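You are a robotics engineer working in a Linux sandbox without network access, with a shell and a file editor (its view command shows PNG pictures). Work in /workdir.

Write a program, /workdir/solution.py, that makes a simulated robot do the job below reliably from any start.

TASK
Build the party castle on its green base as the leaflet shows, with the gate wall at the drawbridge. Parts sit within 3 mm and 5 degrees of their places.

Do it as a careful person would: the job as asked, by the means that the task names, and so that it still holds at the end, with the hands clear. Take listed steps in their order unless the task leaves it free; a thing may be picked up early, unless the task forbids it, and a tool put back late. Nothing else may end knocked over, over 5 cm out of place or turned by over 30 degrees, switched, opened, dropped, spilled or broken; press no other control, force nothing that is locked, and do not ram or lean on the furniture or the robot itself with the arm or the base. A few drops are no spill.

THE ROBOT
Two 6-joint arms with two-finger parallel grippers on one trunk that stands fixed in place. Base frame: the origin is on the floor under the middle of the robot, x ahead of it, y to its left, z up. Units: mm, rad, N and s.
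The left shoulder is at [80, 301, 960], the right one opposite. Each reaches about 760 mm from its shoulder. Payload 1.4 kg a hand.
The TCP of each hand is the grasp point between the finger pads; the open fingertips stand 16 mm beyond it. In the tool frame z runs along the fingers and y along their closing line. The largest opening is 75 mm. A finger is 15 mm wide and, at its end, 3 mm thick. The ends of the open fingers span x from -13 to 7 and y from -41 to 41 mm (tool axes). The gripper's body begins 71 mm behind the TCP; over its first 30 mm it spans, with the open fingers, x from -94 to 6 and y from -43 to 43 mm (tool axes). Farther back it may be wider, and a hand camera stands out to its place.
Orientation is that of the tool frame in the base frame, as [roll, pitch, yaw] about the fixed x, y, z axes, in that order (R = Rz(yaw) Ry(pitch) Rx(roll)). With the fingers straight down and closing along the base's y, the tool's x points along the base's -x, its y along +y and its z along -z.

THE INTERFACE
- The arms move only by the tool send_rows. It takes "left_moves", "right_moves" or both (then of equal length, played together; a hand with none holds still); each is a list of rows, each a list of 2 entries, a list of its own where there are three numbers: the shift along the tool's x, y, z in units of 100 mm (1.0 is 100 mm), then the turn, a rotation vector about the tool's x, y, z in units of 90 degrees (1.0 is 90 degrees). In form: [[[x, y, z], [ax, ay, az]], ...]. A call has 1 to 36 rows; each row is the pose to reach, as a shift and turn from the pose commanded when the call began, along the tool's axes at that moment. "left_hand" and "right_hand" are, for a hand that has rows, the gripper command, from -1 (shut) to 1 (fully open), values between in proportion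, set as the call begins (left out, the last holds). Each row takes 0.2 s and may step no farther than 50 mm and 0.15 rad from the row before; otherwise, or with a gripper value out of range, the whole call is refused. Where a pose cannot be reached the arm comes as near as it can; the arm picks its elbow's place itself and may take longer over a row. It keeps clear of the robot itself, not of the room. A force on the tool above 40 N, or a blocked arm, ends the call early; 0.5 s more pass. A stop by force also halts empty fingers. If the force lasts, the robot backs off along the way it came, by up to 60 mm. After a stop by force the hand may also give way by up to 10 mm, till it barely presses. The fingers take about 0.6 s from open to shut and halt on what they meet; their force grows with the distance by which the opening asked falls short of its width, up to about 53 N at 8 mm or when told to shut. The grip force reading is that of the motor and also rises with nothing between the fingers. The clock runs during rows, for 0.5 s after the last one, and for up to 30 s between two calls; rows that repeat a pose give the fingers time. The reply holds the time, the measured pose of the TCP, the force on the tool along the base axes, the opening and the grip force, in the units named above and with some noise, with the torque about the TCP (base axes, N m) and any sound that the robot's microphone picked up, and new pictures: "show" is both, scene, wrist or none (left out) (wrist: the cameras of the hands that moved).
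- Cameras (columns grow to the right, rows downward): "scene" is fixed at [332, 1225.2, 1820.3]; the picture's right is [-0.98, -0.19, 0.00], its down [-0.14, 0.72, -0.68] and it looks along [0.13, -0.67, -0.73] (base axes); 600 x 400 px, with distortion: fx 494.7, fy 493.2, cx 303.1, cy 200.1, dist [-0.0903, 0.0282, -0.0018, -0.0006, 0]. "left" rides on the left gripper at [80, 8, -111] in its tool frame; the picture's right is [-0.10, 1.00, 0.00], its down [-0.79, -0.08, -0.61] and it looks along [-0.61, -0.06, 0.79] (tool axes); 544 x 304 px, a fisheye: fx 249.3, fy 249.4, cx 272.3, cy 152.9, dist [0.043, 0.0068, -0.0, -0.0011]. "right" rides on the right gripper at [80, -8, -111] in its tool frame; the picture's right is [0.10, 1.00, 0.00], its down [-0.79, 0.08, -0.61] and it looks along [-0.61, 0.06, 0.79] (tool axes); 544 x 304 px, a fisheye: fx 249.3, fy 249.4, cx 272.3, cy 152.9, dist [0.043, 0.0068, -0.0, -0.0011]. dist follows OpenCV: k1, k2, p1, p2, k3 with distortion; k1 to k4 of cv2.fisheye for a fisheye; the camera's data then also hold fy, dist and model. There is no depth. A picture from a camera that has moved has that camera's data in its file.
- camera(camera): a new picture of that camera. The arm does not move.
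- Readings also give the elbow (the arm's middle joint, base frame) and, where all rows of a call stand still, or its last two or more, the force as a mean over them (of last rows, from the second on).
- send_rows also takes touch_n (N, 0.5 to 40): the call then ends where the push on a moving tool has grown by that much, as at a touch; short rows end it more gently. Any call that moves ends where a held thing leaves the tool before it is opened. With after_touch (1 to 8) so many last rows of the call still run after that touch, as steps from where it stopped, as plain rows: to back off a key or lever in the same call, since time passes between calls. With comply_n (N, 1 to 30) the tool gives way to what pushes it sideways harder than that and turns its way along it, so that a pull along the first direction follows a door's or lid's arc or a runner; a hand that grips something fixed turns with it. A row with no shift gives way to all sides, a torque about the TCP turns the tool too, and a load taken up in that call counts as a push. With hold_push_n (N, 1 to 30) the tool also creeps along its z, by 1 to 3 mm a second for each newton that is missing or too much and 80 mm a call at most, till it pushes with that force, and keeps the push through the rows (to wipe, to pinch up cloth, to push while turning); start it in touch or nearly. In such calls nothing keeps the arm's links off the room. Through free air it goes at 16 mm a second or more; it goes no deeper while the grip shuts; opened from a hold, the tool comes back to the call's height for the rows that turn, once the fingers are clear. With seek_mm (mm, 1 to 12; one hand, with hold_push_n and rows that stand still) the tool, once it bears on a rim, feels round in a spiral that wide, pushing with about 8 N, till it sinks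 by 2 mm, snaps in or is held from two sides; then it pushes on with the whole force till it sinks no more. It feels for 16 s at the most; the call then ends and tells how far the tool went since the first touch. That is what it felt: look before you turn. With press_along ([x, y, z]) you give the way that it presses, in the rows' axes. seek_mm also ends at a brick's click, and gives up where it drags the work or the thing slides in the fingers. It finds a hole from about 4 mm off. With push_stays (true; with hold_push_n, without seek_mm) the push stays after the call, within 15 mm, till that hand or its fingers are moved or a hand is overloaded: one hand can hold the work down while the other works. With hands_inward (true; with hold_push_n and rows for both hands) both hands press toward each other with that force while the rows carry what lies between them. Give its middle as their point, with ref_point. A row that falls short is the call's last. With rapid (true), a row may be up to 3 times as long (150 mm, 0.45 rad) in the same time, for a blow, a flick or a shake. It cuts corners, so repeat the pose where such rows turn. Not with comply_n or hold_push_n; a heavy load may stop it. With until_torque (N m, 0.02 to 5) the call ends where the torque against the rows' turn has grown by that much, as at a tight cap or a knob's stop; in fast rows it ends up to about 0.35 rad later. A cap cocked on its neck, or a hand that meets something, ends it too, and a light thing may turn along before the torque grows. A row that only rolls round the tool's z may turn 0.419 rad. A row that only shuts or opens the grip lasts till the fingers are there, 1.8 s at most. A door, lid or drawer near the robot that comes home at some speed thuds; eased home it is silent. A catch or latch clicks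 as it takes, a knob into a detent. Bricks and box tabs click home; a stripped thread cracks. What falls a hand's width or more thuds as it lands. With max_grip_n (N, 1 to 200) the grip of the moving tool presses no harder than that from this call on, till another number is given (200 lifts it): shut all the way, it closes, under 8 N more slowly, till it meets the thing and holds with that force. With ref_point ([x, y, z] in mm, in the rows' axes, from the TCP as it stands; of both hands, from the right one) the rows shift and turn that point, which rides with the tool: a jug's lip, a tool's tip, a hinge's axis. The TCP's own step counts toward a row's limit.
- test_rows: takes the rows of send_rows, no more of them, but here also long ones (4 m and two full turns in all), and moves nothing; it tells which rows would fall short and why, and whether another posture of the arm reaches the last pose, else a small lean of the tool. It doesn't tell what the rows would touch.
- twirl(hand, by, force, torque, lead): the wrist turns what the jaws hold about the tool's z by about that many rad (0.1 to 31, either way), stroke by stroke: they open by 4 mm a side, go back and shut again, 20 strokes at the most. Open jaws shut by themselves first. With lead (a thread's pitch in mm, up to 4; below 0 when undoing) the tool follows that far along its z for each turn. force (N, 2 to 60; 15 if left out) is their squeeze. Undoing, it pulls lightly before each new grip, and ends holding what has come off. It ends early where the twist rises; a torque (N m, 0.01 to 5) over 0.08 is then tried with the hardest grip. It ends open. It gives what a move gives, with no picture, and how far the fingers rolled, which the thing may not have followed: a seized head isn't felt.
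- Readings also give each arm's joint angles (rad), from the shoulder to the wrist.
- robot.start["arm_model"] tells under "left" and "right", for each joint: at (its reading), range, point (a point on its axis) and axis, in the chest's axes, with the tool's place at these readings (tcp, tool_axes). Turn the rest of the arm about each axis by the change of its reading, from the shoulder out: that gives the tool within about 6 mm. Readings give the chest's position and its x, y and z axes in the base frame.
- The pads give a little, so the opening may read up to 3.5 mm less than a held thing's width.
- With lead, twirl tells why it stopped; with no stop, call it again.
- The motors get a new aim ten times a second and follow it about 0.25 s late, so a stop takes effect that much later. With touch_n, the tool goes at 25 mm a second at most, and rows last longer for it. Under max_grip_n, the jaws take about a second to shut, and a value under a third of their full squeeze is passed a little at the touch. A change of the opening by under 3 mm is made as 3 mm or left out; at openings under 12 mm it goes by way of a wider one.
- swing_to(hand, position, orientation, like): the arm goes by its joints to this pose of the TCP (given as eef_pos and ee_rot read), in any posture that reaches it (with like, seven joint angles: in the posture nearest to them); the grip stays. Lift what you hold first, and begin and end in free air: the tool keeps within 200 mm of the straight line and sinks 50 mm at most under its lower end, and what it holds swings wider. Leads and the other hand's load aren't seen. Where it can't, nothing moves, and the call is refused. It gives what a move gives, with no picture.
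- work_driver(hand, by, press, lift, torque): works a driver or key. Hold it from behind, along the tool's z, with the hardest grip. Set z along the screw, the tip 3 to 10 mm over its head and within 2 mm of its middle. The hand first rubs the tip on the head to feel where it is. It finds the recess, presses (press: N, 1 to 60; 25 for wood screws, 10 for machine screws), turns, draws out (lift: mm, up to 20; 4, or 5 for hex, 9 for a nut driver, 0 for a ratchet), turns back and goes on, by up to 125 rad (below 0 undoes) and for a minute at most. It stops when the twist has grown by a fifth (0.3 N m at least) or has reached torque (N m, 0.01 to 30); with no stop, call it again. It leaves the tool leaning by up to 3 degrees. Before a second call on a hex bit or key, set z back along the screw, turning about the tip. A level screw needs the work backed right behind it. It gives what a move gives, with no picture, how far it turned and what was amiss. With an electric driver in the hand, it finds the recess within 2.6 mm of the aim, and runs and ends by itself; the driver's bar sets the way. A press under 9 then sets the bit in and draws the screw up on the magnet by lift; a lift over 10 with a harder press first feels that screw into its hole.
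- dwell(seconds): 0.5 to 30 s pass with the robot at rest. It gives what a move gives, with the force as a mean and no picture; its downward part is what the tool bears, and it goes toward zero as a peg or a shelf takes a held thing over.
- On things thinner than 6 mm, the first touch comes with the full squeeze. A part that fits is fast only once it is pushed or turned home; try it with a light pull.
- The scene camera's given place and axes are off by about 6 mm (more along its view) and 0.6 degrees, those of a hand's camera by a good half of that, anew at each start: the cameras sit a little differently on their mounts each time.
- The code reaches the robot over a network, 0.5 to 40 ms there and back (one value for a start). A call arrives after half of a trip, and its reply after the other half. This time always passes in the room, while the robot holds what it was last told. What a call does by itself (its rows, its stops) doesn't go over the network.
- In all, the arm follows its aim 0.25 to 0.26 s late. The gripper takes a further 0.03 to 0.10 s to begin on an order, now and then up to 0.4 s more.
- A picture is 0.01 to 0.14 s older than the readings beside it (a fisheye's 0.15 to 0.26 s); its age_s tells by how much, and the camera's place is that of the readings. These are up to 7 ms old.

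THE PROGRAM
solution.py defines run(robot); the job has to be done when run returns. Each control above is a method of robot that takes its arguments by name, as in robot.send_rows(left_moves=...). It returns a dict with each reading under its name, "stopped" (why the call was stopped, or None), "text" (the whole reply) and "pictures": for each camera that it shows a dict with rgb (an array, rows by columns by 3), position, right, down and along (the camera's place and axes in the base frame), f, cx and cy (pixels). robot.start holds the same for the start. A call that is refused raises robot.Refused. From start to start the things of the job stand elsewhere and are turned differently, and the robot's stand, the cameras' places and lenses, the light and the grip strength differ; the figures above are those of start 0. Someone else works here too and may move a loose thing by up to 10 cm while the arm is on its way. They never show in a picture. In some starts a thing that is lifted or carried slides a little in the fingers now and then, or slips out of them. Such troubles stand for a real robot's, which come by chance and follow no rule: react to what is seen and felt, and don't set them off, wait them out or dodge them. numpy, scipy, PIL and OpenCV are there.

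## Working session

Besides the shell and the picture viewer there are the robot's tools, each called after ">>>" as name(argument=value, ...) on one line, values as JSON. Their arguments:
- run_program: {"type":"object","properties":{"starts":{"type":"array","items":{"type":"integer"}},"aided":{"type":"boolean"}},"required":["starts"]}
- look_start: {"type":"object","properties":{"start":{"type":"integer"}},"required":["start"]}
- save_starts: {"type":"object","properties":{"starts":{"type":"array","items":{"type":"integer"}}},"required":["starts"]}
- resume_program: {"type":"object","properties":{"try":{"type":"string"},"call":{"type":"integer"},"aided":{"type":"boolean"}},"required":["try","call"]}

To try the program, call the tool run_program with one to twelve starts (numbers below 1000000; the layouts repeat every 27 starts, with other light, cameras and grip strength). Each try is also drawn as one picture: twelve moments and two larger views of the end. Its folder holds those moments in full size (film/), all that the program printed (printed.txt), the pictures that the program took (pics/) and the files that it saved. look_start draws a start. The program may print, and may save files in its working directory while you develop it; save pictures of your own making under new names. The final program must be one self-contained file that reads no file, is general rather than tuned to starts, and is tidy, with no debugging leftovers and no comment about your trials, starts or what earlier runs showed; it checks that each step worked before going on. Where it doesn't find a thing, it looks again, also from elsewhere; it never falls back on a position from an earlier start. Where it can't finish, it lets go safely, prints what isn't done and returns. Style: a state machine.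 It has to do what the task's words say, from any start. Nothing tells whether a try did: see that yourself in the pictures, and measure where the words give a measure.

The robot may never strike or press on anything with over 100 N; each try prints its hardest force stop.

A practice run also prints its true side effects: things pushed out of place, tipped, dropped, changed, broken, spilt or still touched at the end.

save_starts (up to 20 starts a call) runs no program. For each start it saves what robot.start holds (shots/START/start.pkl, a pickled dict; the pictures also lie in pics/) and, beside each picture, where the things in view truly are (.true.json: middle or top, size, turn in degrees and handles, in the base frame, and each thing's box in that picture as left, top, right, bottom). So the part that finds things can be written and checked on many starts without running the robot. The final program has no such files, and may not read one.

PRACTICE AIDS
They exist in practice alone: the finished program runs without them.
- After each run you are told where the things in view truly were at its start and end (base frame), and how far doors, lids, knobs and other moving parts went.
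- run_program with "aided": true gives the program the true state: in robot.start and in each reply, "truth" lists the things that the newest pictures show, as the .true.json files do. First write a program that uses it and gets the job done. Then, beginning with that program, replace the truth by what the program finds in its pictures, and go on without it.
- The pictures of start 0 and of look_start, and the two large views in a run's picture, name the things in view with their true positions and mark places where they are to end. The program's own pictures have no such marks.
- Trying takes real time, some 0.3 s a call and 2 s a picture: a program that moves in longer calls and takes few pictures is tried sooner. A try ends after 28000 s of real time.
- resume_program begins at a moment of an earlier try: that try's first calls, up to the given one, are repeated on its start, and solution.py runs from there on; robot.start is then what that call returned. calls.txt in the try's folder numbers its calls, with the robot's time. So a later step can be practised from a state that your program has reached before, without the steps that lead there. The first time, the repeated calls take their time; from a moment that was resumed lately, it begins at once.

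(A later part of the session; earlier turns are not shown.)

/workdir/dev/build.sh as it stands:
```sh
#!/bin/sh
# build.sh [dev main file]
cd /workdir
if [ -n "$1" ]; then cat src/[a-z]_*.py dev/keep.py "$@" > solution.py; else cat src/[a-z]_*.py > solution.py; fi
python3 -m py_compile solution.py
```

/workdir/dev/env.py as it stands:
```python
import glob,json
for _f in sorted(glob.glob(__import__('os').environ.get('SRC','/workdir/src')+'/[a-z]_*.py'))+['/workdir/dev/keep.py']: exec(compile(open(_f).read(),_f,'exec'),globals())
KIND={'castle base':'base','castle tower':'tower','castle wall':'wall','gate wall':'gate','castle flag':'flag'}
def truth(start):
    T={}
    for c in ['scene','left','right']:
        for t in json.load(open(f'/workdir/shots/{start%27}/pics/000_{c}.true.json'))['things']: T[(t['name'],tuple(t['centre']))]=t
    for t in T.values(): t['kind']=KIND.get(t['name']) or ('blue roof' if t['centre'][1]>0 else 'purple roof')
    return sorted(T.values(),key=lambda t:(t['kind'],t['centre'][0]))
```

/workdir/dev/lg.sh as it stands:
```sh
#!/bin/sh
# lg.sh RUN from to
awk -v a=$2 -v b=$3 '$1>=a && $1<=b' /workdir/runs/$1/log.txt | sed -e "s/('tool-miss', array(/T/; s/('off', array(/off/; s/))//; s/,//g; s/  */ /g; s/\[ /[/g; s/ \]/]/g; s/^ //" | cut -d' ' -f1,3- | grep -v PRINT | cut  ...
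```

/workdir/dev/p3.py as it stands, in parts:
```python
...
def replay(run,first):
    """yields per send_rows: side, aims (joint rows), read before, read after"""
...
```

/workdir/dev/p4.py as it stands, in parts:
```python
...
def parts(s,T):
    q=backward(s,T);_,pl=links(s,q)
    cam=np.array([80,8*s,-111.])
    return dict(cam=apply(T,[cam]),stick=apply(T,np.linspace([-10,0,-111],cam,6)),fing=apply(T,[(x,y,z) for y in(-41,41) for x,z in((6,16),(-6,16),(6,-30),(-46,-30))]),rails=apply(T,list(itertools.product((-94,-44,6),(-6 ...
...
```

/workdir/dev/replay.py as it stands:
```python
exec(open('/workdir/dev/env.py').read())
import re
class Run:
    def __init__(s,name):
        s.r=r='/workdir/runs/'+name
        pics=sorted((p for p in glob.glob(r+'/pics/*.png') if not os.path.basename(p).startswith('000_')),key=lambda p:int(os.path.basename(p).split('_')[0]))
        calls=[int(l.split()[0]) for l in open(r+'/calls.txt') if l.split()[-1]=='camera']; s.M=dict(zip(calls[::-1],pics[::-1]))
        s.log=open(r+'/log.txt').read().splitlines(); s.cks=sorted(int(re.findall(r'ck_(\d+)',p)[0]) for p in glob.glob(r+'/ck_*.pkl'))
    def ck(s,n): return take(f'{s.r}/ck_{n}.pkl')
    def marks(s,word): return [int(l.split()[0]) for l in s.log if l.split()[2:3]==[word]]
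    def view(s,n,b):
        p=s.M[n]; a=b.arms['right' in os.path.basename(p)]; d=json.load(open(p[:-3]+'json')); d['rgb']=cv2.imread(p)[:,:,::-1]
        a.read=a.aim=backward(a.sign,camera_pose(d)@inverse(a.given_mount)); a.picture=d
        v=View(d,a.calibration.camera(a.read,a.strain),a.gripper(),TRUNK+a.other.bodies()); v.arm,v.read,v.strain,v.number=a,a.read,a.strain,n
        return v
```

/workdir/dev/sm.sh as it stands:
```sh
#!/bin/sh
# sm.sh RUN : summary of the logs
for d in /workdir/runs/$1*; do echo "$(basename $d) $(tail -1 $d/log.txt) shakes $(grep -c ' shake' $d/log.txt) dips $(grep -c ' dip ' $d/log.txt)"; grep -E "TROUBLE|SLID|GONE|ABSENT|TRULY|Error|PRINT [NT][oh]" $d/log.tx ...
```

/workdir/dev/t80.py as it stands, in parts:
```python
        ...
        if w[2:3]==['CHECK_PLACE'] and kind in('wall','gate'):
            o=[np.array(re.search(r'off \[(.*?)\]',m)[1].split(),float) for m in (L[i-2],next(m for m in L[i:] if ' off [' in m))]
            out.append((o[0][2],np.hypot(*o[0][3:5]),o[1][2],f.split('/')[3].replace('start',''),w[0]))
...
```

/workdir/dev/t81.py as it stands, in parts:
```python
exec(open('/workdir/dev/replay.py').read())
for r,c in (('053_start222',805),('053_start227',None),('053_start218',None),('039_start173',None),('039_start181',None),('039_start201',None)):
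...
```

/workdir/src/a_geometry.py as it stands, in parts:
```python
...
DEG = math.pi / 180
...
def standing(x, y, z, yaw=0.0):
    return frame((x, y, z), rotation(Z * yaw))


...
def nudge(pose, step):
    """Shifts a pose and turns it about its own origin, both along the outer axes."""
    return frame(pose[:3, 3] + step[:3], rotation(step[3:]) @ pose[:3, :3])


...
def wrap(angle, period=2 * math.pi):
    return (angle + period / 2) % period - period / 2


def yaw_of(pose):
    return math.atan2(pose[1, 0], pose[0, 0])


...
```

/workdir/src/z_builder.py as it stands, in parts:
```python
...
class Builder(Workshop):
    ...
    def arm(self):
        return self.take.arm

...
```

>>> run_program(starts=[257,258,263,269,260,249,243,244,245,246,251,252], aided=true)

```text
start 257: the program ran to its end; ended at 239 s after 102 calls; force stops 0; side effects: none; picture: runs/054_start257/film.png
truly, at the start (base frame, mm): castle base middle [497.0, 42.0, 739.0], turned -146.0 degrees; castle tower middle [462.0, 568.0, 785.0], turned -72.0 degrees; castle wall middle [511.0, -205.0, 770.0], turned -90.0 degrees; tower roof middle [354.0, 489.0, 766.0], turned -127.0 degrees; castle flag middle [387.0, 263.0, 769.0], turned -90.0 degrees; castle tower middle [448.0, 440.0, 794.0], turned 78.0 degrees; castle wall middle [387.0, -205.0, 770.0], turned -90.0 degrees; tower roof middle [373.0, -317.0, 766.0], turned 98.0 degrees; castle flag middle [449.0, 263.0, 769.0], turned -90.0 degrees; castle tower middle [586.0, 521.0, 785.0], turned 100.0 degrees; castle wall middle [573.0, -205.0, 770.0], turned -90.0 degrees; tower roof middle [359.0, -410.0, 763.0], turned 109.0 degrees; castle flag middle [511.0, 263.0, 769.0], turned -90.0 degrees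; castle tower middle [697.0, 339.0, 752.0], turned -84.0 degrees; gate wall middle [449.0, -205.0, 778.0], turned -90.0 degrees; tower roof middle [371.0, 342.0, 766.0], turned 8.0 degrees
truly, at the end (base frame, mm): castle base middle [497.0, 42.0, 739.0], turned -146.0 degrees; castle tower middle [462.0, 568.0, 785.0], turned -72.0 degrees; castle wall middle [511.0, -205.0, 770.0], turned -90.0 degrees; tower roof middle [354.0, 489.0, 766.0], turned -127.0 degrees; castle tower middle [448.0, 440.0, 794.0], turned 78.0 degrees; castle wall middle [387.0, -205.0, 770.0], turned -90.0 degrees; tower roof middle [373.0, -317.0, 766.0], turned 98.0 degrees; castle tower middle [586.0, 521.0, 785.0], turned 100.0 degrees; castle wall middle [573.0, -205.0, 770.0], turned -90.0 degrees; tower roof middle [359.0, -410.0, 763.0], turned 109.0 degrees; castle flag middle [511.0, 263.0, 769.0], turned -90.0 degrees; castle tower middle [697.0, 339.0, 752.0], turned -84.0 degrees; gate wall middle [449.0, -205.0, 778.0], turned -90.0 degrees; tower roof middle [371.0, 342.0, 766.0], turned 8.0 degrees; castle flag middle [573.0, 263.0, 769.0], turned -90.0 degrees; tower board middle [480.0, 360.0, 743.0], turned -90.0 degrees
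0 placed

start 258: the program ran to its end; ended at 225 s after 102 calls; force stops 0; side effects: none; picture: runs/054_start258/film.png
truly, at the start (base frame, mm): castle base middle [400.0, 0.0, 739.0], turned -90.0 degrees; castle tower middle [409.0, 409.0, 794.0], turned -130.0 degrees; castle wall middle [419.0, -247.0, 770.0], turned -93.0 degrees; tower roof middle [266.0, 403.0, 766.0], turned 88.0 degrees; castle flag middle [288.0, 196.0, 769.0], turned -87.0 degrees; castle tower middle [380.0, 304.0, 794.0], turned -91.0 degrees; castle wall middle [295.0, -241.0, 770.0], turned -93.0 degrees; tower roof middle [249.0, -352.0, 766.0], turned 11.0 degrees; castle flag middle [350.0, 200.0, 769.0], turned -87.0 degrees; castle tower middle [488.0, 520.0, 752.0], turned 101.0 degrees; castle wall middle [481.0, -250.0, 770.0], turned -93.0 degrees; tower roof middle [289.0, -464.0, 757.0], turned 1.0 degrees; castle flag middle [412.0, 203.0, 769.0], turned -87.0 degrees; castle tower middle [488.0, 297.0, 794.0], turned -28.0 degrees; gate wall middle [357.0, -244.0, 778.0], turned -93.0 degrees; tower roof middle [254.0, 317.0, 766.0], turned -87.0 degrees
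truly, at the end (base frame, mm): castle base middle [400.0, 0.0, 739.0], turned -90.0 degrees; castle tower middle [409.0, 409.0, 794.0], turned -130.0 degrees; castle wall middle [419.0, -247.0, 770.0], turned -93.0 degrees; tower roof middle [266.0, 403.0, 766.0], turned 88.0 degrees; castle flag middle [288.0, 196.0, 769.0], turned -87.0 degrees; castle tower middle [380.0, 304.0, 794.0], turned -91.0 degrees; castle wall middle [295.0, -241.0, 770.0], turned -93.0 degrees; tower roof middle [249.0, -352.0, 766.0], turned 11.0 degrees; castle flag middle [350.0, 200.0, 769.0], turned -87.0 degrees; castle tower middle [488.0, 520.0, 752.0], turned 101.0 degrees; castle wall middle [481.0, -250.0, 770.0], turned -93.0 degrees; tower roof middle [289.0, -464.0, 757.0], turned 1.0 degrees; castle flag middle [412.0, 203.0, 769.0], turned -87.0 degrees; castle tower middle [488.0, 297.0, 794.0], turned -28.0 degrees; gate wall middle [357.0, -244.0, 778.0], turned -93.0 degrees; tower roof middle [254.0, 317.0, 766.0], turned -87.0 degrees
0 placed

start 263: the program ran to its end; ended at 225 s after 102 calls; force stops 0; side effects: none; picture: runs/054_start263/film.png
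truly, at the start (base frame, mm): castle base middle [400.0, 50.0, 739.0], turned -90.0 degrees; castle tower middle [579.0, 561.0, 752.0], turned 141.0 degrees; castle wall middle [411.0, -205.0, 770.0], turned -90.0 degrees; tower roof middle [422.0, 539.0, 757.0], turned 171.0 degrees; castle flag middle [287.0, 263.0, 769.0], turned -90.0 degrees; castle tower middle [356.0, 357.0, 794.0], turned -108.0 degrees; castle wall middle [287.0, -205.0, 770.0], turned -90.0 degrees; tower roof middle [262.0, -318.0, 766.0], turned 6.0 degrees; castle flag middle [349.0, 263.0, 769.0], turned -90.0 degrees; castle tower middle [194.0, 559.0, 752.0], turned -136.0 degrees; castle wall middle [473.0, -205.0, 770.0], turned -90.0 degrees; tower roof middle [429.0, -417.0, 762.0], turned -152.0 degrees; castle flag middle [411.0, 263.0, 769.0], turned -90.0 degrees; castle tower middle [505.0, 432.0, 794.0], turned -118.0 degrees; gate wall middle [349.0, -205.0, 778.0], turned -90.0 degrees; tower roof middle [219.0, 225.0, 762.0], turned -22.0 degrees
truly, at the end (base frame, mm): castle base middle [400.0, 50.0, 739.0], turned -90.0 degrees; castle tower middle [579.0, 561.0, 752.0], turned 141.0 degrees; castle wall middle [411.0, -205.0, 770.0], turned -90.0 degrees; tower roof middle [422.0, 539.0, 757.0], turned 171.0 degrees; castle flag middle [287.0, 263.0, 769.0], turned -90.0 degrees; castle tower middle [356.0, 357.0, 794.0], turned -108.0 degrees; castle wall middle [287.0, -205.0, 770.0], turned -90.0 degrees; tower roof middle [262.0, -318.0, 766.0], turned 6.0 degrees; castle flag middle [349.0, 263.0, 769.0], turned -90.0 degrees; castle tower middle [194.0, 559.0, 752.0], turned -136.0 degrees; castle wall middle [473.0, -205.0, 770.0], turned -90.0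 degrees; tower roof middle [429.0, -417.0, 762.0], turned -152.0 degrees; castle flag middle [411.0, 263.0, 769.0], turned -90.0 degrees; castle tower middle [505.0, 432.0, 794.0], turned -118.0 degrees; gate wall middle [349.0, -205.0, 778.0], turned -90.0 degrees; tower roof middle [219.0, 225.0, 762.0], turned -22.0 degrees
0 placed

start 269: the program ran to its end; ended at 237 s after 104 calls; force stops 0; side effects: none; picture: runs/054_start269/film.png
truly, at the start (base frame, mm): castle base middle [400.0, 100.0, 739.0], turned -90.0 degrees; castle tower middle [351.0, 648.0, 785.0], turned 94.0 degrees; castle wall middle [411.0, -155.0, 770.0], turned -90.0 degrees; tower roof middle [285.0, 500.0, 766.0], turned -90.0 degrees; castle flag middle [287.0, 313.0, 769.0], turned -90.0 degrees; castle tower middle [393.0, 475.0, 794.0], turned 87.0 degrees; castle wall middle [287.0, -155.0, 770.0], turned -90.0 degrees; tower roof middle [229.0, -143.0, 764.0], turned 174.0 degrees; castle flag middle [349.0, 313.0, 769.0], turned -90.0 degrees; castle tower middle [507.0, 609.0, 785.0], turned 83.0 degrees; castle wall middle [473.0, -155.0, 770.0], turned -90.0 degrees; tower roof middle [259.0, -360.0, 763.0], turned -68.0 degrees; castle flag middle [411.0, 313.0, 769.0], turned -90.0 degrees; castle tower middle [570.0, 414.0, 779.0], turned -168.0 degrees; gate wall middle [349.0, -155.0, 778.0], turned -90.0 degrees; tower roof middle [219.0, 409.0, 762.0], turned -173.0 degrees
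truly, at the end (base frame, mm): castle base middle [400.0, 100.0, 739.0], turned -90.0 degrees; castle tower middle [351.0, 648.0, 785.0], turned 94.0 degrees; castle wall middle [411.0, -155.0, 770.0], turned -90.0 degrees; tower roof middle [285.0, 500.0, 766.0], turned -90.0 degrees; castle tower middle [393.0, 475.0, 794.0], turned 87.0 degrees; castle wall middle [287.0, -155.0, 770.0], turned -90.0 degrees; tower roof middle [229.0, -143.0, 764.0], turned 174.0 degrees; castle flag middle [349.0, 313.0, 769.0], turned -90.0 degrees; castle tower middle [507.0, 609.0, 785.0], turned 83.0 degrees; castle wall middle [473.0, -155.0, 770.0], turned -90.0 degrees; tower roof middle [259.0, -360.0, 763.0], turned -68.0 degrees; castle flag middle [411.0, 313.0, 769.0], turned -90.0 degrees; castle tower middle [570.0, 414.0, 779.0], turned -168.0 degrees; gate wall middle [349.0, -155.0, 778.0], turned -90.0 degrees; tower roof middle [219.0, 409.0, 762.0], turned -173.0 degrees; castle flag middle [473.0, 313.0, 769.0], turned -90.0 degrees
0 placed

start 260: the program ran to its end; ended at 228 s after 102 calls; force stops 0; side effects: none; picture: runs/054_start260/film.png
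truly, at the start (base frame, mm): castle base middle [502.0, 129.0, 739.0], turned -92.0 degrees; castle tower middle [585.0, 666.0, 752.0], turned -9.0 degrees; castle wall middle [558.0, -118.0, 770.0], turned -73.0 degrees; tower roof middle [421.0, 568.0, 766.0], turned 63.0 degrees; castle flag middle [432.0, 346.0, 769.0], turned -91.0 degrees; castle tower middle [600.0, 454.0, 794.0], turned -50.0 degrees; castle wall middle [439.0, -153.0, 770.0], turned -73.0 degrees; tower roof middle [416.0, -238.0, 766.0], turned -165.0 degrees; castle flag middle [494.0, 345.0, 769.0], turned -91.0 degrees; castle tower middle [726.0, 571.0, 785.0], turned -1.0 degrees; castle wall middle [617.0, -100.0, 770.0], turned -73.0 degrees; tower roof middle [607.0, -283.0, 766.0], turned 8.0 degrees; castle flag middle [556.0, 344.0, 769.0], turned -91.0 degrees; castle tower middle [658.0, 631.0, 785.0], turned 75.0 degrees; gate wall middle [498.0, -135.0, 778.0], turned -73.0 degrees; tower roof middle [389.0, 452.0, 766.0], turned 94.0 degrees
truly, at the end (base frame, mm): castle base middle [502.0, 129.0, 739.0], turned -92.0 degrees; castle tower middle [585.0, 666.0, 752.0], turned -9.0 degrees; castle wall middle [558.0, -118.0, 770.0], turned -73.0 degrees; tower roof middle [421.0, 568.0, 766.0], turned 63.0 degrees; castle flag middle [432.0, 346.0, 769.0], turned -91.0 degrees; castle tower middle [600.0, 454.0, 794.0], turned -50.0 degrees; castle wall middle [439.0, -153.0, 770.0], turned -73.0 degrees; tower roof middle [416.0, -238.0, 766.0], turned -165.0 degrees; castle flag middle [494.0, 345.0, 769.0], turned -91.0 degrees; castle tower middle [726.0, 571.0, 785.0], turned -1.0 degrees; castle wall middle [617.0, -100.0, 770.0], turned -73.0 degrees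; tower roof middle [607.0, -283.0, 766.0], turned 8.0 degrees; castle flag middle [556.0, 344.0, 769.0], turned -91.0 degrees; castle tower middle [658.0, 631.0, 785.0], turned 75.0 degrees; gate wall middle [498.0, -135.0, 778.0], turned -73.0 degrees; tower roof middle [389.0, 452.0, 766.0], turned 94.0 degrees
0 placed

start 249: the program ran to its end; ended at 235 s after 102 calls; force stops 0; side effects: none; picture: runs/054_start249/film.png
truly, at the start (base frame, mm): castle base middle [475.0, 27.0, 739.0], turned -166.0 degrees; castle tower middle [383.0, 535.0, 752.0], turned 32.0 degrees; castle wall middle [517.0, -204.0, 770.0], turned -90.0 degrees; tower roof middle [572.0, 582.0, 757.0], turned -58.0 degrees; castle flag middle [397.0, 233.0, 769.0], turned -85.0 degrees; castle tower middle [461.0, 315.0, 794.0], turned 139.0 degrees; castle wall middle [393.0, -205.0, 770.0], turned -90.0 degrees; tower roof middle [528.0, -342.0, 766.0], turned -129.0 degrees; castle flag middle [459.0, 239.0, 769.0], turned -85.0 degrees; castle tower middle [320.0, 586.0, 785.0], turned 143.0 degrees; castle wall middle [579.0, -204.0, 770.0], turned -90.0 degrees; tower roof middle [701.0, -340.0, 757.0], turned 7.0 degrees; castle flag middle [520.0, 245.0, 769.0], turned -85.0 degrees; castle tower middle [680.0, 438.0, 752.0], turned -52.0 degrees; gate wall middle [455.0, -205.0, 778.0], turned -90.0 degrees; tower roof middle [326.0, 326.0, 763.0], turned 30.0 degrees
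truly, at the end (base frame, mm): castle base middle [475.0, 27.0, 739.0], turned -166.0 degrees; castle tower middle [383.0, 535.0, 752.0], turned 32.0 degrees; castle wall middle [517.0, -204.0, 770.0], turned -90.0 degrees; tower roof middle [572.0, 582.0, 757.0], turned -58.0 degrees; castle flag middle [397.0, 233.0, 769.0], turned -85.0 degrees; castle tower middle [461.0, 315.0, 794.0], turned 139.0 degrees; castle wall middle [393.0, -205.0, 770.0], turned -90.0 degrees; tower roof middle [528.0, -342.0, 766.0], turned -129.0 degrees; castle flag middle [459.0, 239.0, 769.0], turned -85.0 degrees; castle tower middle [320.0, 586.0, 785.0], turned 143.0 degrees; castle wall middle [579.0, -204.0, 770.0], turned -90.0 degrees; tower roof middle [701.0, -340.0, 757.0], turned 7.0 degrees; castle flag middle [520.0, 245.0, 769.0], turned -85.0 degrees; castle tower middle [680.0, 438.0, 752.0], turned -52.0 degrees; gate wall middle [455.0, -205.0, 778.0], turned -90.0 degrees; tower roof middle [326.0, 326.0, 763.0], turned 30.0 degrees
0 placed

start 243: the program ran to its end; ended at 294 s after 139 calls; force stops 0; side effects: none; picture: runs/054_start243/film.png
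truly, at the start (base frame, mm): castle base middle [500.0, 100.0, 739.0], turned -90.0 degrees; castle tower middle [474.0, 573.0, 785.0], turned 91.0 degrees; castle wall middle [511.0, -155.0, 770.0], turned -90.0 degrees; tower roof middle [436.0, 648.0, 757.0], turned 170.0 degrees; castle flag middle [387.0, 313.0, 769.0], turned -90.0 degrees; castle tower middle [490.0, 486.0, 794.0], turned 140.0 degrees; castle wall middle [387.0, -155.0, 770.0], turned -90.0 degrees; tower roof middle [402.0, -300.0, 766.0], turned -147.0 degrees; castle flag middle [449.0, 313.0, 769.0], turned -90.0 degrees; castle tower middle [513.0, 633.0, 752.0], turned 13.0 degrees; castle wall middle [573.0, -155.0, 770.0], turned -90.0 degrees; tower roof middle [680.0, -348.0, 757.0], turned -140.0 degrees; castle flag middle [511.0, 313.0, 769.0], turned -90.0 degrees; castle tower middle [604.0, 404.0, 794.0], turned -18.0 degrees; gate wall middle [449.0, -155.0, 778.0], turned -90.0 degrees; tower roof middle [327.0, 205.0, 757.0], turned -148.0 degrees
truly, at the end (base frame, mm): castle base middle [500.0, 100.0, 739.0], turned -90.0 degrees; castle tower middle [474.0, 573.0, 785.0], turned 91.0 degrees; castle wall middle [511.0, -155.0, 770.0], turned -90.0 degrees; tower roof middle [436.0, 648.0, 757.0], turned 170.0 degrees; castle flag middle [387.0, 313.0, 769.0], turned -90.0 degrees; castle tower middle [490.0, 486.0, 794.0], turned 140.0 degrees; castle wall middle [387.0, -155.0, 770.0], turned -90.0 degrees; tower roof middle [402.0, -300.0, 766.0], turned -147.0 degrees; castle flag middle [449.0, 313.0, 769.0], turned -90.0 degrees; castle tower middle [513.0, 633.0, 752.0], turned 13.0 degrees; castle wall middle [573.0, -155.0, 770.0], turned -90.0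 degrees; tower roof middle [680.0, -348.0, 757.0], turned -140.0 degrees; castle flag middle [511.0, 313.0, 769.0], turned -90.0 degrees; castle tower middle [604.0, 404.0, 794.0], turned -18.0 degrees; gate wall middle [449.0, -155.0, 778.0], turned -90.0 degrees; tower roof middle [327.0, 205.0, 757.0], turned -148.0 degrees
0 placed

start 244: the program ran to its end; ended at 230 s after 102 calls; force stops 0; side effects: none; picture: runs/054_start244/film.png
truly, at the start (base frame, mm): castle base middle [514.0, 89.0, 739.0], turned -110.0 degrees; castle tower middle [444.0, 639.0, 785.0], turned 105.0 degrees; castle wall middle [567.0, -152.0, 770.0], turned -89.0 degrees; tower roof middle [460.0, 527.0, 766.0], turned 61.0 degrees; castle flag middle [437.0, 313.0, 769.0], turned -90.0 degrees; castle tower middle [535.0, 415.0, 794.0], turned -94.0 degrees; castle wall middle [443.0, -155.0, 770.0], turned -89.0 degrees; tower roof middle [400.0, -289.0, 766.0], turned -7.0 degrees; castle flag middle [499.0, 313.0, 769.0], turned -90.0 degrees; castle tower middle [608.0, 603.0, 785.0], turned 53.0 degrees; castle wall middle [629.0, -151.0, 770.0], turned -89.0 degrees; tower roof middle [369.0, -176.0, 757.0], turned -2.0 degrees; castle flag middle [561.0, 313.0, 769.0], turned -90.0 degrees; castle tower middle [707.0, 479.0, 785.0], turned 78.0 degrees; gate wall middle [505.0, -154.0, 778.0], turned -89.0 degrees; tower roof middle [370.0, 339.0, 762.0], turned 121.0 degrees
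truly, at the end (base frame, mm): castle base middle [514.0, 89.0, 739.0], turned -110.0 degrees; castle tower middle [444.0, 639.0, 785.0], turned 105.0 degrees; castle wall middle [567.0, -152.0, 770.0], turned -89.0 degrees; tower roof middle [460.0, 527.0, 766.0], turned 61.0 degrees; castle flag middle [437.0, 313.0, 769.0], turned -90.0 degrees; castle tower middle [535.0, 415.0, 794.0], turned -94.0 degrees; castle wall middle [443.0, -155.0, 770.0], turned -89.0 degrees; tower roof middle [400.0, -289.0, 766.0], turned -7.0 degrees; castle flag middle [499.0, 313.0, 769.0], turned -90.0 degrees; castle tower middle [608.0, 603.0, 785.0], turned 53.0 degrees; castle wall middle [629.0, -151.0, 770.0], turned -89.0 degrees; tower roof middle [369.0, -176.0, 757.0], turned -2.0 degrees; castle flag middle [561.0, 313.0, 769.0], turned -90.0 degrees; castle tower middle [707.0, 479.0, 785.0], turned 78.0 degrees; gate wall middle [505.0, -154.0, 778.0], turned -89.0 degrees; tower roof middle [370.0, 339.0, 762.0], turned 121.0 degrees
0 placed

start 245: the program ran to its end; ended at 235 s after 103 calls; force stops 0; side effects: none; picture: runs/054_start245/film.png
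truly, at the start (base frame, mm): castle base middle [379.0, 66.0, 739.0], turned -167.0 degrees; castle tower middle [398.0, 470.0, 794.0], turned 98.0 degrees; castle wall middle [412.0, -201.0, 770.0], turned -87.0 degrees; tower roof middle [260.0, 456.0, 766.0], turned 92.0 degrees; castle flag middle [287.0, 263.0, 769.0], turned -90.0 degrees; castle tower middle [447.0, 370.0, 794.0], turned -128.0 degrees; castle wall middle [288.0, -208.0, 770.0], turned -87.0 degrees; tower roof middle [224.0, -200.0, 763.0], turned 97.0 degrees; castle flag middle [349.0, 263.0, 769.0], turned -90.0 degrees; castle tower middle [568.0, 514.0, 785.0], turned 75.0 degrees; castle wall middle [474.0, -198.0, 770.0], turned -87.0 degrees; tower roof middle [329.0, -354.0, 766.0], turned 102.0 degrees; castle flag middle [411.0, 263.0, 769.0], turned -90.0 degrees; castle tower middle [326.0, 553.0, 785.0], turned -63.0 degrees; gate wall middle [350.0, -205.0, 778.0], turned -87.0 degrees; tower roof middle [226.0, 262.0, 763.0], turned -55.0 degrees
truly, at the end (base frame, mm): castle base middle [379.0, 66.0, 739.0], turned -167.0 degrees; castle tower middle [398.0, 470.0, 794.0], turned 98.0 degrees; castle wall middle [412.0, -201.0, 770.0], turned -87.0 degrees; tower roof middle [260.0, 456.0, 766.0], turned 92.0 degrees; castle flag middle [287.0, 263.0, 769.0], turned -90.0 degrees; castle tower middle [447.0, 370.0, 794.0], turned -128.0 degrees; castle wall middle [288.0, -208.0, 770.0], turned -87.0 degrees; tower roof middle [224.0, -200.0, 763.0], turned 97.0 degrees; castle flag middle [349.0, 263.0, 769.0], turned -90.0 degrees; castle tower middle [568.0, 514.0, 785.0], turned 75.0 degrees; castle wall middle [474.0, -198.0, 770.0], turned -87.0 degrees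; tower roof middle [329.0, -354.0, 766.0], turned 102.0 degrees; castle flag middle [411.0, 263.0, 769.0], turned -90.0 degrees; castle tower middle [326.0, 553.0, 785.0], turned -63.0 degrees; gate wall middle [350.0, -205.0, 778.0], turned -87.0 degrees; tower roof middle [226.0, 262.0, 763.0], turned -55.0 degrees
0 placed

start 246: the program ran to its end; ended at 242 s after 102 calls; force stops 0; side effects: none; picture: runs/054_start246/film.png
truly, at the start (base frame, mm): castle base middle [426.0, 105.0, 739.0], turned -8.0 degrees; castle tower middle [458.0, 508.0, 794.0], turned 86.0 degrees; castle wall middle [459.0, -173.0, 770.0], turned -93.0 degrees; tower roof middle [335.0, 500.0, 766.0], turned -90.0 degrees; castle flag middle [337.0, 313.0, 769.0], turned -90.0 degrees; castle tower middle [483.0, 413.0, 794.0], turned -44.0 degrees; castle wall middle [336.0, -168.0, 770.0], turned -93.0 degrees; tower roof middle [337.0, -278.0, 766.0], turned 167.0 degrees; castle flag middle [399.0, 313.0, 769.0], turned -90.0 degrees; castle tower middle [569.0, 500.0, 794.0], turned -76.0 degrees; castle wall middle [521.0, -176.0, 770.0], turned -93.0 degrees; tower roof middle [434.0, -336.0, 766.0], turned -11.0 degrees; castle flag middle [461.0, 313.0, 769.0], turned -90.0 degrees; castle tower middle [369.0, 650.0, 785.0], turned 77.0 degrees; gate wall middle [398.0, -171.0, 778.0], turned -93.0 degrees; tower roof middle [274.0, 338.0, 763.0], turned 165.0 degrees
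truly, at the end (base frame, mm): castle base middle [426.0, 105.0, 739.0], turned -8.0 degrees; castle tower middle [458.0, 508.0, 794.0], turned 86.0 degrees; castle wall middle [459.0, -173.0, 770.0], turned -93.0 degrees; tower roof middle [335.0, 500.0, 766.0], turned -90.0 degrees; castle flag middle [337.0, 313.0, 769.0], turned -90.0 degrees; castle tower middle [483.0, 413.0, 794.0], turned -44.0 degrees; castle wall middle [336.0, -168.0, 770.0], turned -93.0 degrees; tower roof middle [337.0, -278.0, 766.0], turned 167.0 degrees; castle flag middle [399.0, 313.0, 769.0], turned -90.0 degrees; castle tower middle [569.0, 500.0, 794.0], turned -76.0 degrees; castle wall middle [521.0, -176.0, 770.0], turned -93.0 degrees; tower roof middle [434.0, -336.0, 766.0], turned -11.0 degrees; castle flag middle [461.0, 313.0, 769.0], turned -90.0 degrees; castle tower middle [369.0, 650.0, 785.0], turned 77.0 degrees; gate wall middle [398.0, -171.0, 778.0], turned -93.0 degrees; tower roof middle [274.0, 338.0, 763.0], turned 165.0 degrees
0 placed

start 251: the program ran to its end; ended at 220 s after 102 calls; force stops 0; side effects: none; picture: runs/054_start251/film.png
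truly, at the start (base frame, mm): castle base middle [394.0, 15.0, 739.0], turned -82.0 degrees; castle tower middle [577.0, 301.0, 752.0], turned 53.0 degrees; castle wall middle [410.0, -242.0, 770.0], turned -96.0 degrees; tower roof middle [429.0, 404.0, 766.0], turned 95.0 degrees; castle flag middle [287.0, 213.0, 769.0], turned -90.0 degrees; castle tower middle [360.0, 302.0, 794.0], turned -99.0 degrees; castle wall middle [287.0, -229.0, 770.0], turned -96.0 degrees; tower roof middle [219.0, -251.0, 762.0], turned -89.0 degrees; castle flag middle [349.0, 213.0, 769.0], turned -90.0 degrees; castle tower middle [310.0, 495.0, 785.0], turned 56.0 degrees; castle wall middle [472.0, -248.0, 770.0], turned -96.0 degrees; tower roof middle [456.0, -435.0, 766.0], turned 120.0 degrees; castle flag middle [411.0, 213.0, 769.0], turned -90.0 degrees; castle tower middle [544.0, 483.0, 785.0], turned 94.0 degrees; gate wall middle [348.0, -236.0, 778.0], turned -96.0 degrees; tower roof middle [285.0, 315.0, 766.0], turned -90.0 degrees
truly, at the end (base frame, mm): castle base middle [394.0, 15.0, 739.0], turned -82.0 degrees; castle tower middle [577.0, 301.0, 752.0], turned 53.0 degrees; castle wall middle [410.0, -242.0, 770.0], turned -96.0 degrees; tower roof middle [429.0, 404.0, 766.0], turned 95.0 degrees; castle flag middle [287.0, 213.0, 769.0], turned -90.0 degrees; castle tower middle [360.0, 302.0, 794.0], turned -99.0 degrees; castle wall middle [287.0, -229.0, 770.0], turned -96.0 degrees; tower roof middle [219.0, -251.0, 762.0], turned -89.0 degrees; castle flag middle [349.0, 213.0, 769.0], turned -90.0 degrees; castle tower middle [310.0, 495.0, 785.0], turned 56.0 degrees; castle wall middle [472.0, -248.0, 770.0], turned -96.0 degrees;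 tower roof middle [456.0, -435.0, 766.0], turned 120.0 degrees; castle flag middle [411.0, 213.0, 769.0], turned -90.0 degrees; castle tower middle [544.0, 483.0, 785.0], turned 94.0 degrees; gate wall middle [348.0, -236.0, 778.0], turned -96.0 degrees; tower roof middle [285.0, 315.0, 766.0], turned -90.0 degrees
0 placed

start 252: the program ran to its end; ended at 232 s after 103 calls; force stops 0; side effects: none; picture: runs/054_start252/film.png
truly, at the start (base frame, mm): castle base middle [501.0, 48.0, 739.0], turned 71.0 degrees; castle tower middle [448.0, 581.0, 785.0], turned -156.0 degrees; castle wall middle [501.0, -193.0, 770.0], turned -89.0 degrees; tower roof middle [664.0, 397.0, 757.0], turned -89.0 degrees; castle flag middle [387.0, 263.0, 769.0], turned -90.0 degrees; castle tower middle [541.0, 358.0, 794.0], turned -14.0 degrees; castle wall middle [377.0, -195.0, 770.0], turned -89.0 degrees; tower roof middle [381.0, -319.0, 766.0], turned 29.0 degrees; castle flag middle [449.0, 263.0, 769.0], turned -90.0 degrees; castle tower middle [655.0, 601.0, 785.0], turned 37.0 degrees; castle wall middle [563.0, -193.0, 770.0], turned -89.0 degrees; tower roof middle [691.0, -371.0, 757.0], turned 15.0 degrees; castle flag middle [511.0, 263.0, 769.0], turned -90.0 degrees; castle tower middle [488.0, 463.0, 794.0], turned -90.0 degrees; gate wall middle [439.0, -194.0, 778.0], turned -89.0 degrees; tower roof middle [387.0, 429.0, 766.0], turned -164.0 degrees
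truly, at the end (base frame, mm): castle base middle [501.0, 48.0, 739.0], turned 71.0 degrees; castle tower middle [448.0, 581.0, 785.0], turned -156.0 degrees; castle wall middle [501.0, -193.0, 770.0], turned -89.0 degrees; tower roof middle [664.0, 397.0, 757.0], turned -89.0 degrees; castle tower middle [541.0, 358.0, 794.0], turned -14.0 degrees; castle wall middle [377.0, -195.0, 770.0], turned -89.0 degrees; tower roof middle [381.0, -319.0, 766.0], turned 29.0 degrees; castle tower middle [655.0, 601.0, 785.0], turned 37.0 degrees; castle wall middle [563.0, -193.0, 770.0], turned -89.0 degrees; tower roof middle [691.0, -371.0, 757.0], turned 15.0 degrees; castle flag middle [511.0, 263.0, 769.0], turned -90.0 degrees; castle tower middle [488.0, 463.0, 794.0], turned -90.0 degrees; gate wall middle [439.0, -194.0, 778.0], turned -89.0 degrees; tower roof middle [387.0, 429.0, 766.0], turned -164.0 degrees; castle flag middle [573.0, 263.0, 769.0], turned -90.0 degrees; tower board middle [480.0, 360.0, 743.0], turned -90.0 degrees
0 placed
```

```bash
cd /workdir; tail -12 runs/054_start257/log.txt | cut -c1-170
```

```text
  File "solution.py", line 2687, in <lambda>
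    h=lambda *a,**k:g(f,*a,**k); h.__name__=name
                    ~^^^^^^^^^^
  File "solution.py", line 2708, in _
    quiet[0]=1; r=f(w,v); quiet[0]=0
                  ~^^^^^
  File "solution.py", line 2011, in gone
    pose, middle = part.pose, LOOKS[part.kind].corners.mean(0)
                              ^^^^^^^^^^^^^^^^^^^^^^^^^^^^^
AttributeError: 'list' object has no attribute 'mean'

 102    239 END placed 0 troubles 0 cpu 26
```

```bash
cd /workdir; sed -i 's/LOOKS\[part.kind\].corners.mean(0)/np.mean(LOOKS[part.kind].corners, 0)/' src/y_workshop.py; dev/build.sh dev/m_run.py; grep -n "np.mean(LOOKS" solution.py
```

```text
2011:            pose, middle = part.pose, np.mean(LOOKS[part.kind].corners, 0)
```

>>> run_program(starts=[260,249], aided=true)

```text
start 260: the program ran to its end; ended at 1237 s after 810 calls; force stops 0; side effects: none; picture: runs/055_start260/film.png
truly, at the start (base frame, mm): castle base middle [502.0, 129.0, 739.0], turned -92.0 degrees; castle tower middle [585.0, 666.0, 752.0], turned -9.0 degrees; castle wall middle [558.0, -118.0, 770.0], turned -73.0 degrees; tower roof middle [421.0, 568.0, 766.0], turned 63.0 degrees; castle flag middle [432.0, 346.0, 769.0], turned -91.0 degrees; castle tower middle [600.0, 454.0, 794.0], turned -50.0 degrees; castle wall middle [439.0, -153.0, 770.0], turned -73.0 degrees; tower roof middle [416.0, -238.0, 766.0], turned -165.0 degrees; castle flag middle [494.0, 345.0, 769.0], turned -91.0 degrees; castle tower middle [726.0, 571.0, 785.0], turned -1.0 degrees; castle wall middle [617.0, -100.0, 770.0], turned -73.0 degrees; tower roof middle [607.0, -283.0, 766.0], turned 8.0 degrees; castle flag middle [556.0, 344.0, 769.0], turned -91.0 degrees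; castle tower middle [658.0, 631.0, 785.0], turned 75.0 degrees; gate wall middle [498.0, -135.0, 778.0], turned -73.0 degrees; tower roof middle [389.0, 452.0, 766.0], turned 94.0 degrees
truly, at the end (base frame, mm): castle base middle [502.0, 129.0, 739.0], turned -92.0 degrees; castle tower middle [579.0, 196.0, 795.0], turned -92.0 degrees; castle wall middle [576.0, 127.0, 779.0], turned -92.0 degrees; tower roof middle [579.0, 196.0, 867.0], turned -25.0 degrees; castle flag middle [431.0, 345.0, 768.0], turned -86.0 degrees; castle tower middle [574.0, 55.0, 795.0], turned -92.0 degrees; castle wall middle [509.0, 198.0, 779.0], turned -2.0 degrees; tower roof middle [440.0, 201.0, 867.0], turned -132.0 degrees; castle flag middle [438.0, 185.0, 904.0], turned -95.0 degrees; castle tower middle [440.0, 201.0, 795.0], turned -2.0 degrees; castle wall middle [503.0, 58.0, 779.0], turned 177.0 degrees; tower roof middle [574.0, 56.0, 867.0], turned -39.0 degrees; castle flag middle [556.0, 343.0, 769.0], turned -91.0 degrees; castle tower middle [434.0, 61.0, 795.0], turned 87.0 degrees; gate wall middle [437.0, 131.0, 787.0], turned -92.0 degrees; tower roof middle [434.0, 62.0, 867.0], turned 60.0 degrees
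13 placed

start 249: the program ran to its end; ended at 1600 s after 1054 calls; force stops 0; side effects: none; picture: runs/055_start249/film.png
truly, at the start (base frame, mm): castle base middle [475.0, 27.0, 739.0], turned -166.0 degrees; castle tower middle [383.0, 535.0, 752.0], turned 32.0 degrees; castle wall middle [517.0, -204.0, 770.0], turned -90.0 degrees; tower roof middle [572.0, 582.0, 757.0], turned -58.0 degrees; castle flag middle [397.0, 233.0, 769.0], turned -85.0 degrees; castle tower middle [461.0, 315.0, 794.0], turned 139.0 degrees; castle wall middle [393.0, -205.0, 770.0], turned -90.0 degrees; tower roof middle [528.0, -342.0, 766.0], turned -129.0 degrees; castle flag middle [459.0, 239.0, 769.0], turned -85.0 degrees; castle tower middle [320.0, 586.0, 785.0], turned 143.0 degrees; castle wall middle [579.0, -204.0, 770.0], turned -90.0 degrees; tower roof middle [701.0, -340.0, 757.0], turned 7.0 degrees; castle flag middle [520.0, 245.0, 769.0], turned -85.0 degrees; castle tower middle [680.0, 438.0, 752.0], turned -52.0 degrees; gate wall middle [455.0, -205.0, 778.0], turned -90.0 degrees; tower roof middle [326.0, 326.0, 763.0], turned 30.0 degrees
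truly, at the end (base frame, mm): castle base middle [475.0, 28.0, 739.0], turned -166.0 degrees; castle tower middle [392.0, 74.0, 795.0], turned -77.0 degrees; castle wall middle [408.0, 6.0, 779.0], turned -76.0 degrees; tower roof middle [561.0, -29.0, 867.0], turned -43.0 degrees; castle flag middle [545.0, -33.0, 904.0], turned -166.0 degrees; castle tower middle [561.0, -29.0, 795.0], turned 14.0 degrees; castle wall middle [544.0, 41.0, 779.0], turned -76.0 degrees; tower roof middle [425.0, -62.0, 867.0], turned -114.0 degrees; castle flag middle [375.0, 70.0, 904.0], turned -166.0 degrees; castle tower middle [527.0, 108.0, 795.0], turned 14.0 degrees; castle wall middle [493.0, -45.0, 779.0], turned -166.0 degrees; tower roof middle [527.0, 108.0, 867.0], turned 61.0 degrees; castle flag middle [511.0, 104.0, 904.0], turned -165.0 degrees; castle tower middle [425.0, -62.0, 795.0], turned -76.0 degrees; gate wall middle [459.0, 91.0, 787.0], turned -166.0 degrees; tower roof middle [391.0, 74.0, 867.0], turned -29.0 degrees
16 placed
```

```bash
cd /workdir; dev/sm.sh 055 150 10; grep -nE " -> .*flag" runs/055_start260/log.txt | sed 's/  */ /g' | cut -c1-150;  dev/lg.sh 055_start260 700 820 165 | grep -vE "shake|miss \[|castle base|seen " | tail -42
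```

```text
055_start249 1054   1600 END placed 16 troubles 0 cpu 160 shakes 95 dips 26
 496 777 SLID [ 1.1 1.3 -10.4 0. -0.2 0.5] 27:28/85:89 5.6 true [-5 -4 -1] L10 Y-1
 542 839 TRULY MOVED castle wall [544. 41. 779.]
055_start260  810   1236 END placed 13 troubles 1 cpu 118 shakes 51 dips 17
 105 228 TRULY MOVED castle flag [618. 343. 769.]
 276 461 SLID [-2.1 3.1 6.4 -0.1 1.5 0.8] 193:202 43.7 true [ 7 -7 3] L91 Y3
 480 753 TRULY MOVED castle wall [576. 127. 779.]
 506 801 TRULY MOVED tower roof [ 407. -241. 764.]
 633 976 TROUBLE the front left roof doesn't go in
ValueError: cannot convert float NaN to integer
503: 763 1166 -> front left flag [491 352 771] left pinch [ 2. 0. 50.] tilt 15 in part 15 skew 0 open 29.0 rest None cpu 2
533: 805 1226 -> front right flag [615 352 771] left pinch [ 2. 0. 50.] tilt 26 in part 30 skew 16 open 41.0 rest None cpu 1
728 confirm blue roof True [-0.1 1.2 -1.2 0.2 0.1 -0.] 88:92 T[-19.8 -65.6 175.1 -19.9 -15.5 -1.2] true [6 -6 1] L0
730 confirm blue roof True [0.1 -0.9 0.5 -0.3 0. 0.] 82:86/77:77 T[-1. -9.3 54.6 0.2 -0.4 0.1] true [6 -6 0] L0
732 confirm blue roof True [-0. 2.3 -0.7 0.1 -0. -0.] 86:92/92:92/88:90 T[-0. -6.2 22.6 -0.1 -0. 0.] true [6 -8 1] L0
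734 confirm blue roof True [0.1 -1.9 0.4 -0. 0. -0.] 87:92/88:88/71:77/73:77 T[2.2 2.8 2.9 0.2 -0.2 -0.2] true [6 -6 1] L0
737 trim F [-2. -0.3 1.5]
738 grip 0 -> 52.3 F [1.7 0.8 2.3]
740 grip 0 -> 52.3 F [-0.6 -0.1 -1.9] sag 1.1
740 CHOOSE
740 CARRY
741 POST_OBSERVER
744 LINE_UP
754 dip F [-6.7 2.2 -0.4]
756 PUSH_HOME
760 grip 72.0 -> 72.2 F [3.5 -1.5 -0.3]
761 CHECK_PLACE
763 CHOOSE
763 -> front left flag [491 352 771] left pinch [2. 0. 50.] tilt 15 in part 15 skew 0 open 29.0 rest None cpu 2
763 APPROACH
768 GRASP
768 confirm flag True [0.5 -4. -0. -1.1 -0.6 0.3] 90:113 T[63.1 5.8 171.1 8.7 -17.3 1.] true [2 -5 -3] L5 Y-1
770 confirm flag True [-0.1 -0.3 1. -1.2 1.2 0.4] 92:113/77:92 T[-2.5 6.1 54.2 1.3 -1.1 -0.4] true [2 -6 -4] L5 Y-1
772 confirm flag True [-0.2 5.4 -1.3 3.4 -0.5 0.] 86:113/76:90/74:89 T[0.4 2.2 23.3 -3.1 0.1 0.1] true [2 -9 -2] L5 Y-1
774 confirm flag True [0.8 2.2 0.3 3. 0.1 -0.5] 91:113/74:92/78:91/63:84 T[-0.2 1.9 2.1 -3. -0.3 0.7] true [1 -10 -1] L5 Y-1
780 trim F [-6.7 -0.1 -0.7]
781 grip 0 -> 4.3 F [-6.3 0.3 0.2]
783 grip 0 -> 4.3 F [1.9 -0.1 -2.2] sag 1.1
783 CHOOSE
783 CARRY
784 POST_OBSERVER
787 LINE_UP
789 hold [0.1 -3.6 -1.6 0.5 -1. -1.1] 40:44/92:98 4.3 true [-1 -6 0] L1 Y-4
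796 dip F [-4.8 0.7 -2.7]
798 PUSH_HOME
802 grip 23.0 -> 23.0 F [7.1 0.5 1.8]
803 CHECK_PLACE
805 CHOOSE
805 -> front right flag [615 352 771] left pinch [2. 0. 50.] tilt 26 in part 30 skew 16 open 41.0 rest None cpu 1
805 APPROACH
810 GRASP
810 confirm flag True [-4.9 -0.5 -0.3 -0.2 6.1 1.7] 96:117 T[-43.8 5.4 150.8 15. -4.6 -3.4] true [-59 -9 -2] L5 Y-1
810 Traceback (most recent call last):
810 END placed 13 troubles 1 cpu 118
```

```bash
cd /workdir; tail -24 runs/055_start260/log.txt | grep -vE "^\s+[~^]+$" | cut -c1-150 | tail -16; dev/lg.sh 055_start260 615 636 165 | grep -vE "shake" | tail -12
```

```text
    h=lambda *a,**k:g(f,*a,**k); h.__name__=name
  File "solution.py", line 2775, in _
    try: r=f(w)
  File "solution.py", line 2246, in grasp
    self.move(arm, arm.calibration.backward(backed_off(part.pose @ take.tool, BACK_OFF)))
  File "solution.py", line 1824, in move
    if not self.try_move(arm, posture):
  File "solution.py", line 1817, in try_move
    found = route(self.space(arm), arm.joints, posture, self.chance)
  File "solution.py", line 935, in route
    path = filled(sign, [start, *np.clip(vias, *limits), goal], 14)
  File "solution.py", line 901, in filled
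    count = math.ceil(travel(sign, np.linspace(start, end, 5))[-1] / spacing)
ValueError: cannot convert float NaN to integer

 810   1236 END placed 13 troubles 1 cpu 118
627 grip 0 -> 52.3 F [-1.4 -0.7 -2.4] sag -3.6
627 CHOOSE
627 CARRY
628 POST_OBSERVER
631 LINE_UP
633 hold [1.2 4.1 0.7 14.1 -4.3 -0.4] 67:68/21:28 52.3 true [0 -6 -1] L17
633 castle base 0:0/80:96 [0.1 0.5 0.] part 68:68/25:28 cam 1.2 0.8 true [0 -6 -1] L17
633 TROUBLE the front left roof doesn't go in
633 RECOVER
635 CHOOSE
635 CARRY
635 SET_DOWN
```

```bash
cd /workdir; grep -n "STAND_PLACES\|^FLAG_HEIGHT\|POLE_RADIUS *[,=]\|PENNANT_" src/b_shapes.py | cut -c1-170; cat > dev/t86.py <<'EOF'
exec(open('/workdir/dev/replay.py').read())
# flag pose at planning against that at the grasp
out=[]
for d in sorted(glob.glob('/workdir/runs/05[35]*')):
    R=Run(os.path.basename(d))
    for c0,c1 in zip(R.cks,R.cks[1:]):
        n=R.ck(c1)
        if n.take and n.arm.load and n.part.kind=='flag':
            b=R.ck(c0)
            if b.take and b.arm.load: continue
            i=n.parts.index(n.part); p0=b.parts[i].pose
            # refined pose: sum of the logged changes
            p=p0
            for l in R.log:
                if c0<int(l.split()[0])<=c1 and 'confirm flag True' in l:
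                    v=np.array(re.findall(r'\[(.*?)\]',l)[0].split(),float); v[3:]*=DEG; p=nudge(p,v); tr=re.findall(r'L(\d+)',l)
            loc=lambda q:np.round((standing(0,0,0,yaw_of(q))[:3,:3].T@q[:3,2])[:2]/DEG)
            out.append((*loc(p0),*loc(p),int(tr[0]),round(wrap(yaw_of(p)-yaw_of(p0))/DEG)))
out=np.array(out); print(np.int32(out).T)
EOF
python3 dev/t86.py
```

```text
163:POLE_RADIUS, FLAG_HEIGHT, PENNANT_LENGTH, PENNANT_HEIGHT = 2.5, 62.0, 34.5, 22.0
168:STAND_PLACES = [standing(x, -80, 7, -math.pi / 2) for x in BOARD_ROW]
223:    outline = [(2, FLAG_HEIGHT - PENNANT_HEIGHT), (PENNANT_LENGTH, FLAG_HEIGHT - PENNANT_HEIGHT / 2), (2, FLAG_HEIGHT)]
225:    return Shape([turned([(POLE_RADIUS, 0), (POLE_RADIUS, FLAG_HEIGHT)], 16, "wood"), pennant], spacing=1.5, motley=True)Traceback (most recent call last):
  File "/workdir/dev/t86.py", line 15, in <module>
    if c0<int(l.split()[0])<=c1 and 'confirm flag True' in l:
          ~~~^^^^^^^^^^^^^^
ValueError: invalid literal for int() with base 10: 'File'
```

```bash
cd /workdir; sed -i "s/s.log=open(r+'\/log.txt').read().splitlines()/s.log=[l for l in open(r+'\/log.txt').read().splitlines() if l.split() and l.split()[0].isdigit()]/" dev/replay.py; python3 -c "
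import numpy as np; np.set_printoptions(linewidth=250)
exec(open('dev/t86.py').read())"
```

```text
[[  0  -6   0   7   0   0   0   0   0   0   0   0   0   0  -4   0   0   0   0  -3   0   0   0   0   0   0   0   0   0   0   0   0   0  -5   0   0   0   0   0  -6   0   5   0   0   0   0   2   0   0]
 [  0  -1   0   8   0   0   0   0   0   0   0   0   0   0  -3   0   0   0   0  -4   0   0   0   0   0   0   0   0   0   0   0   0   0   0   0   0   0   0   0   2   0  -1   0   0   0   0   2   0   0]
 [  5   0   4   6   0   3   4   4   3   2   4   4   1   4   0   6   4   1   4   4   3   1   5   4   3   3   4   4   3   3   4  -1   3  -3   7   8   3   1   1   4   1   6   6   4   3   3   4   5   4]
 [  0   0   0   8  -1   0   0   0   0   0   0   0   0   0   1   0   0   1   0   0   1   2   0   0   0   0   0   0   0   0   0  -1   1   2   0  -5   0   1   0   1   1   0   0   2   0   0   0   0   0]
 [ 10   6   6  10   4   4   4   4   3   4   4   4   4   5   5   3   4   4   4   3   4   4   5   5   4   4   4   4   4   4   4   4   4   4   6   9   4   4   4   4   4   5   4   5   4   4   5   4   5]
 [  1   3   0   0   0   0   0   0   0   1   0   2  -1   0   0  -1   0  -1  -1   5  -1   0   0   1  -1  -1  -1   1  -1   0  -2   2   0   1   6 -11   1   1   2  -2   0   1   0   0  -1   0   1  -1   0]]
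```

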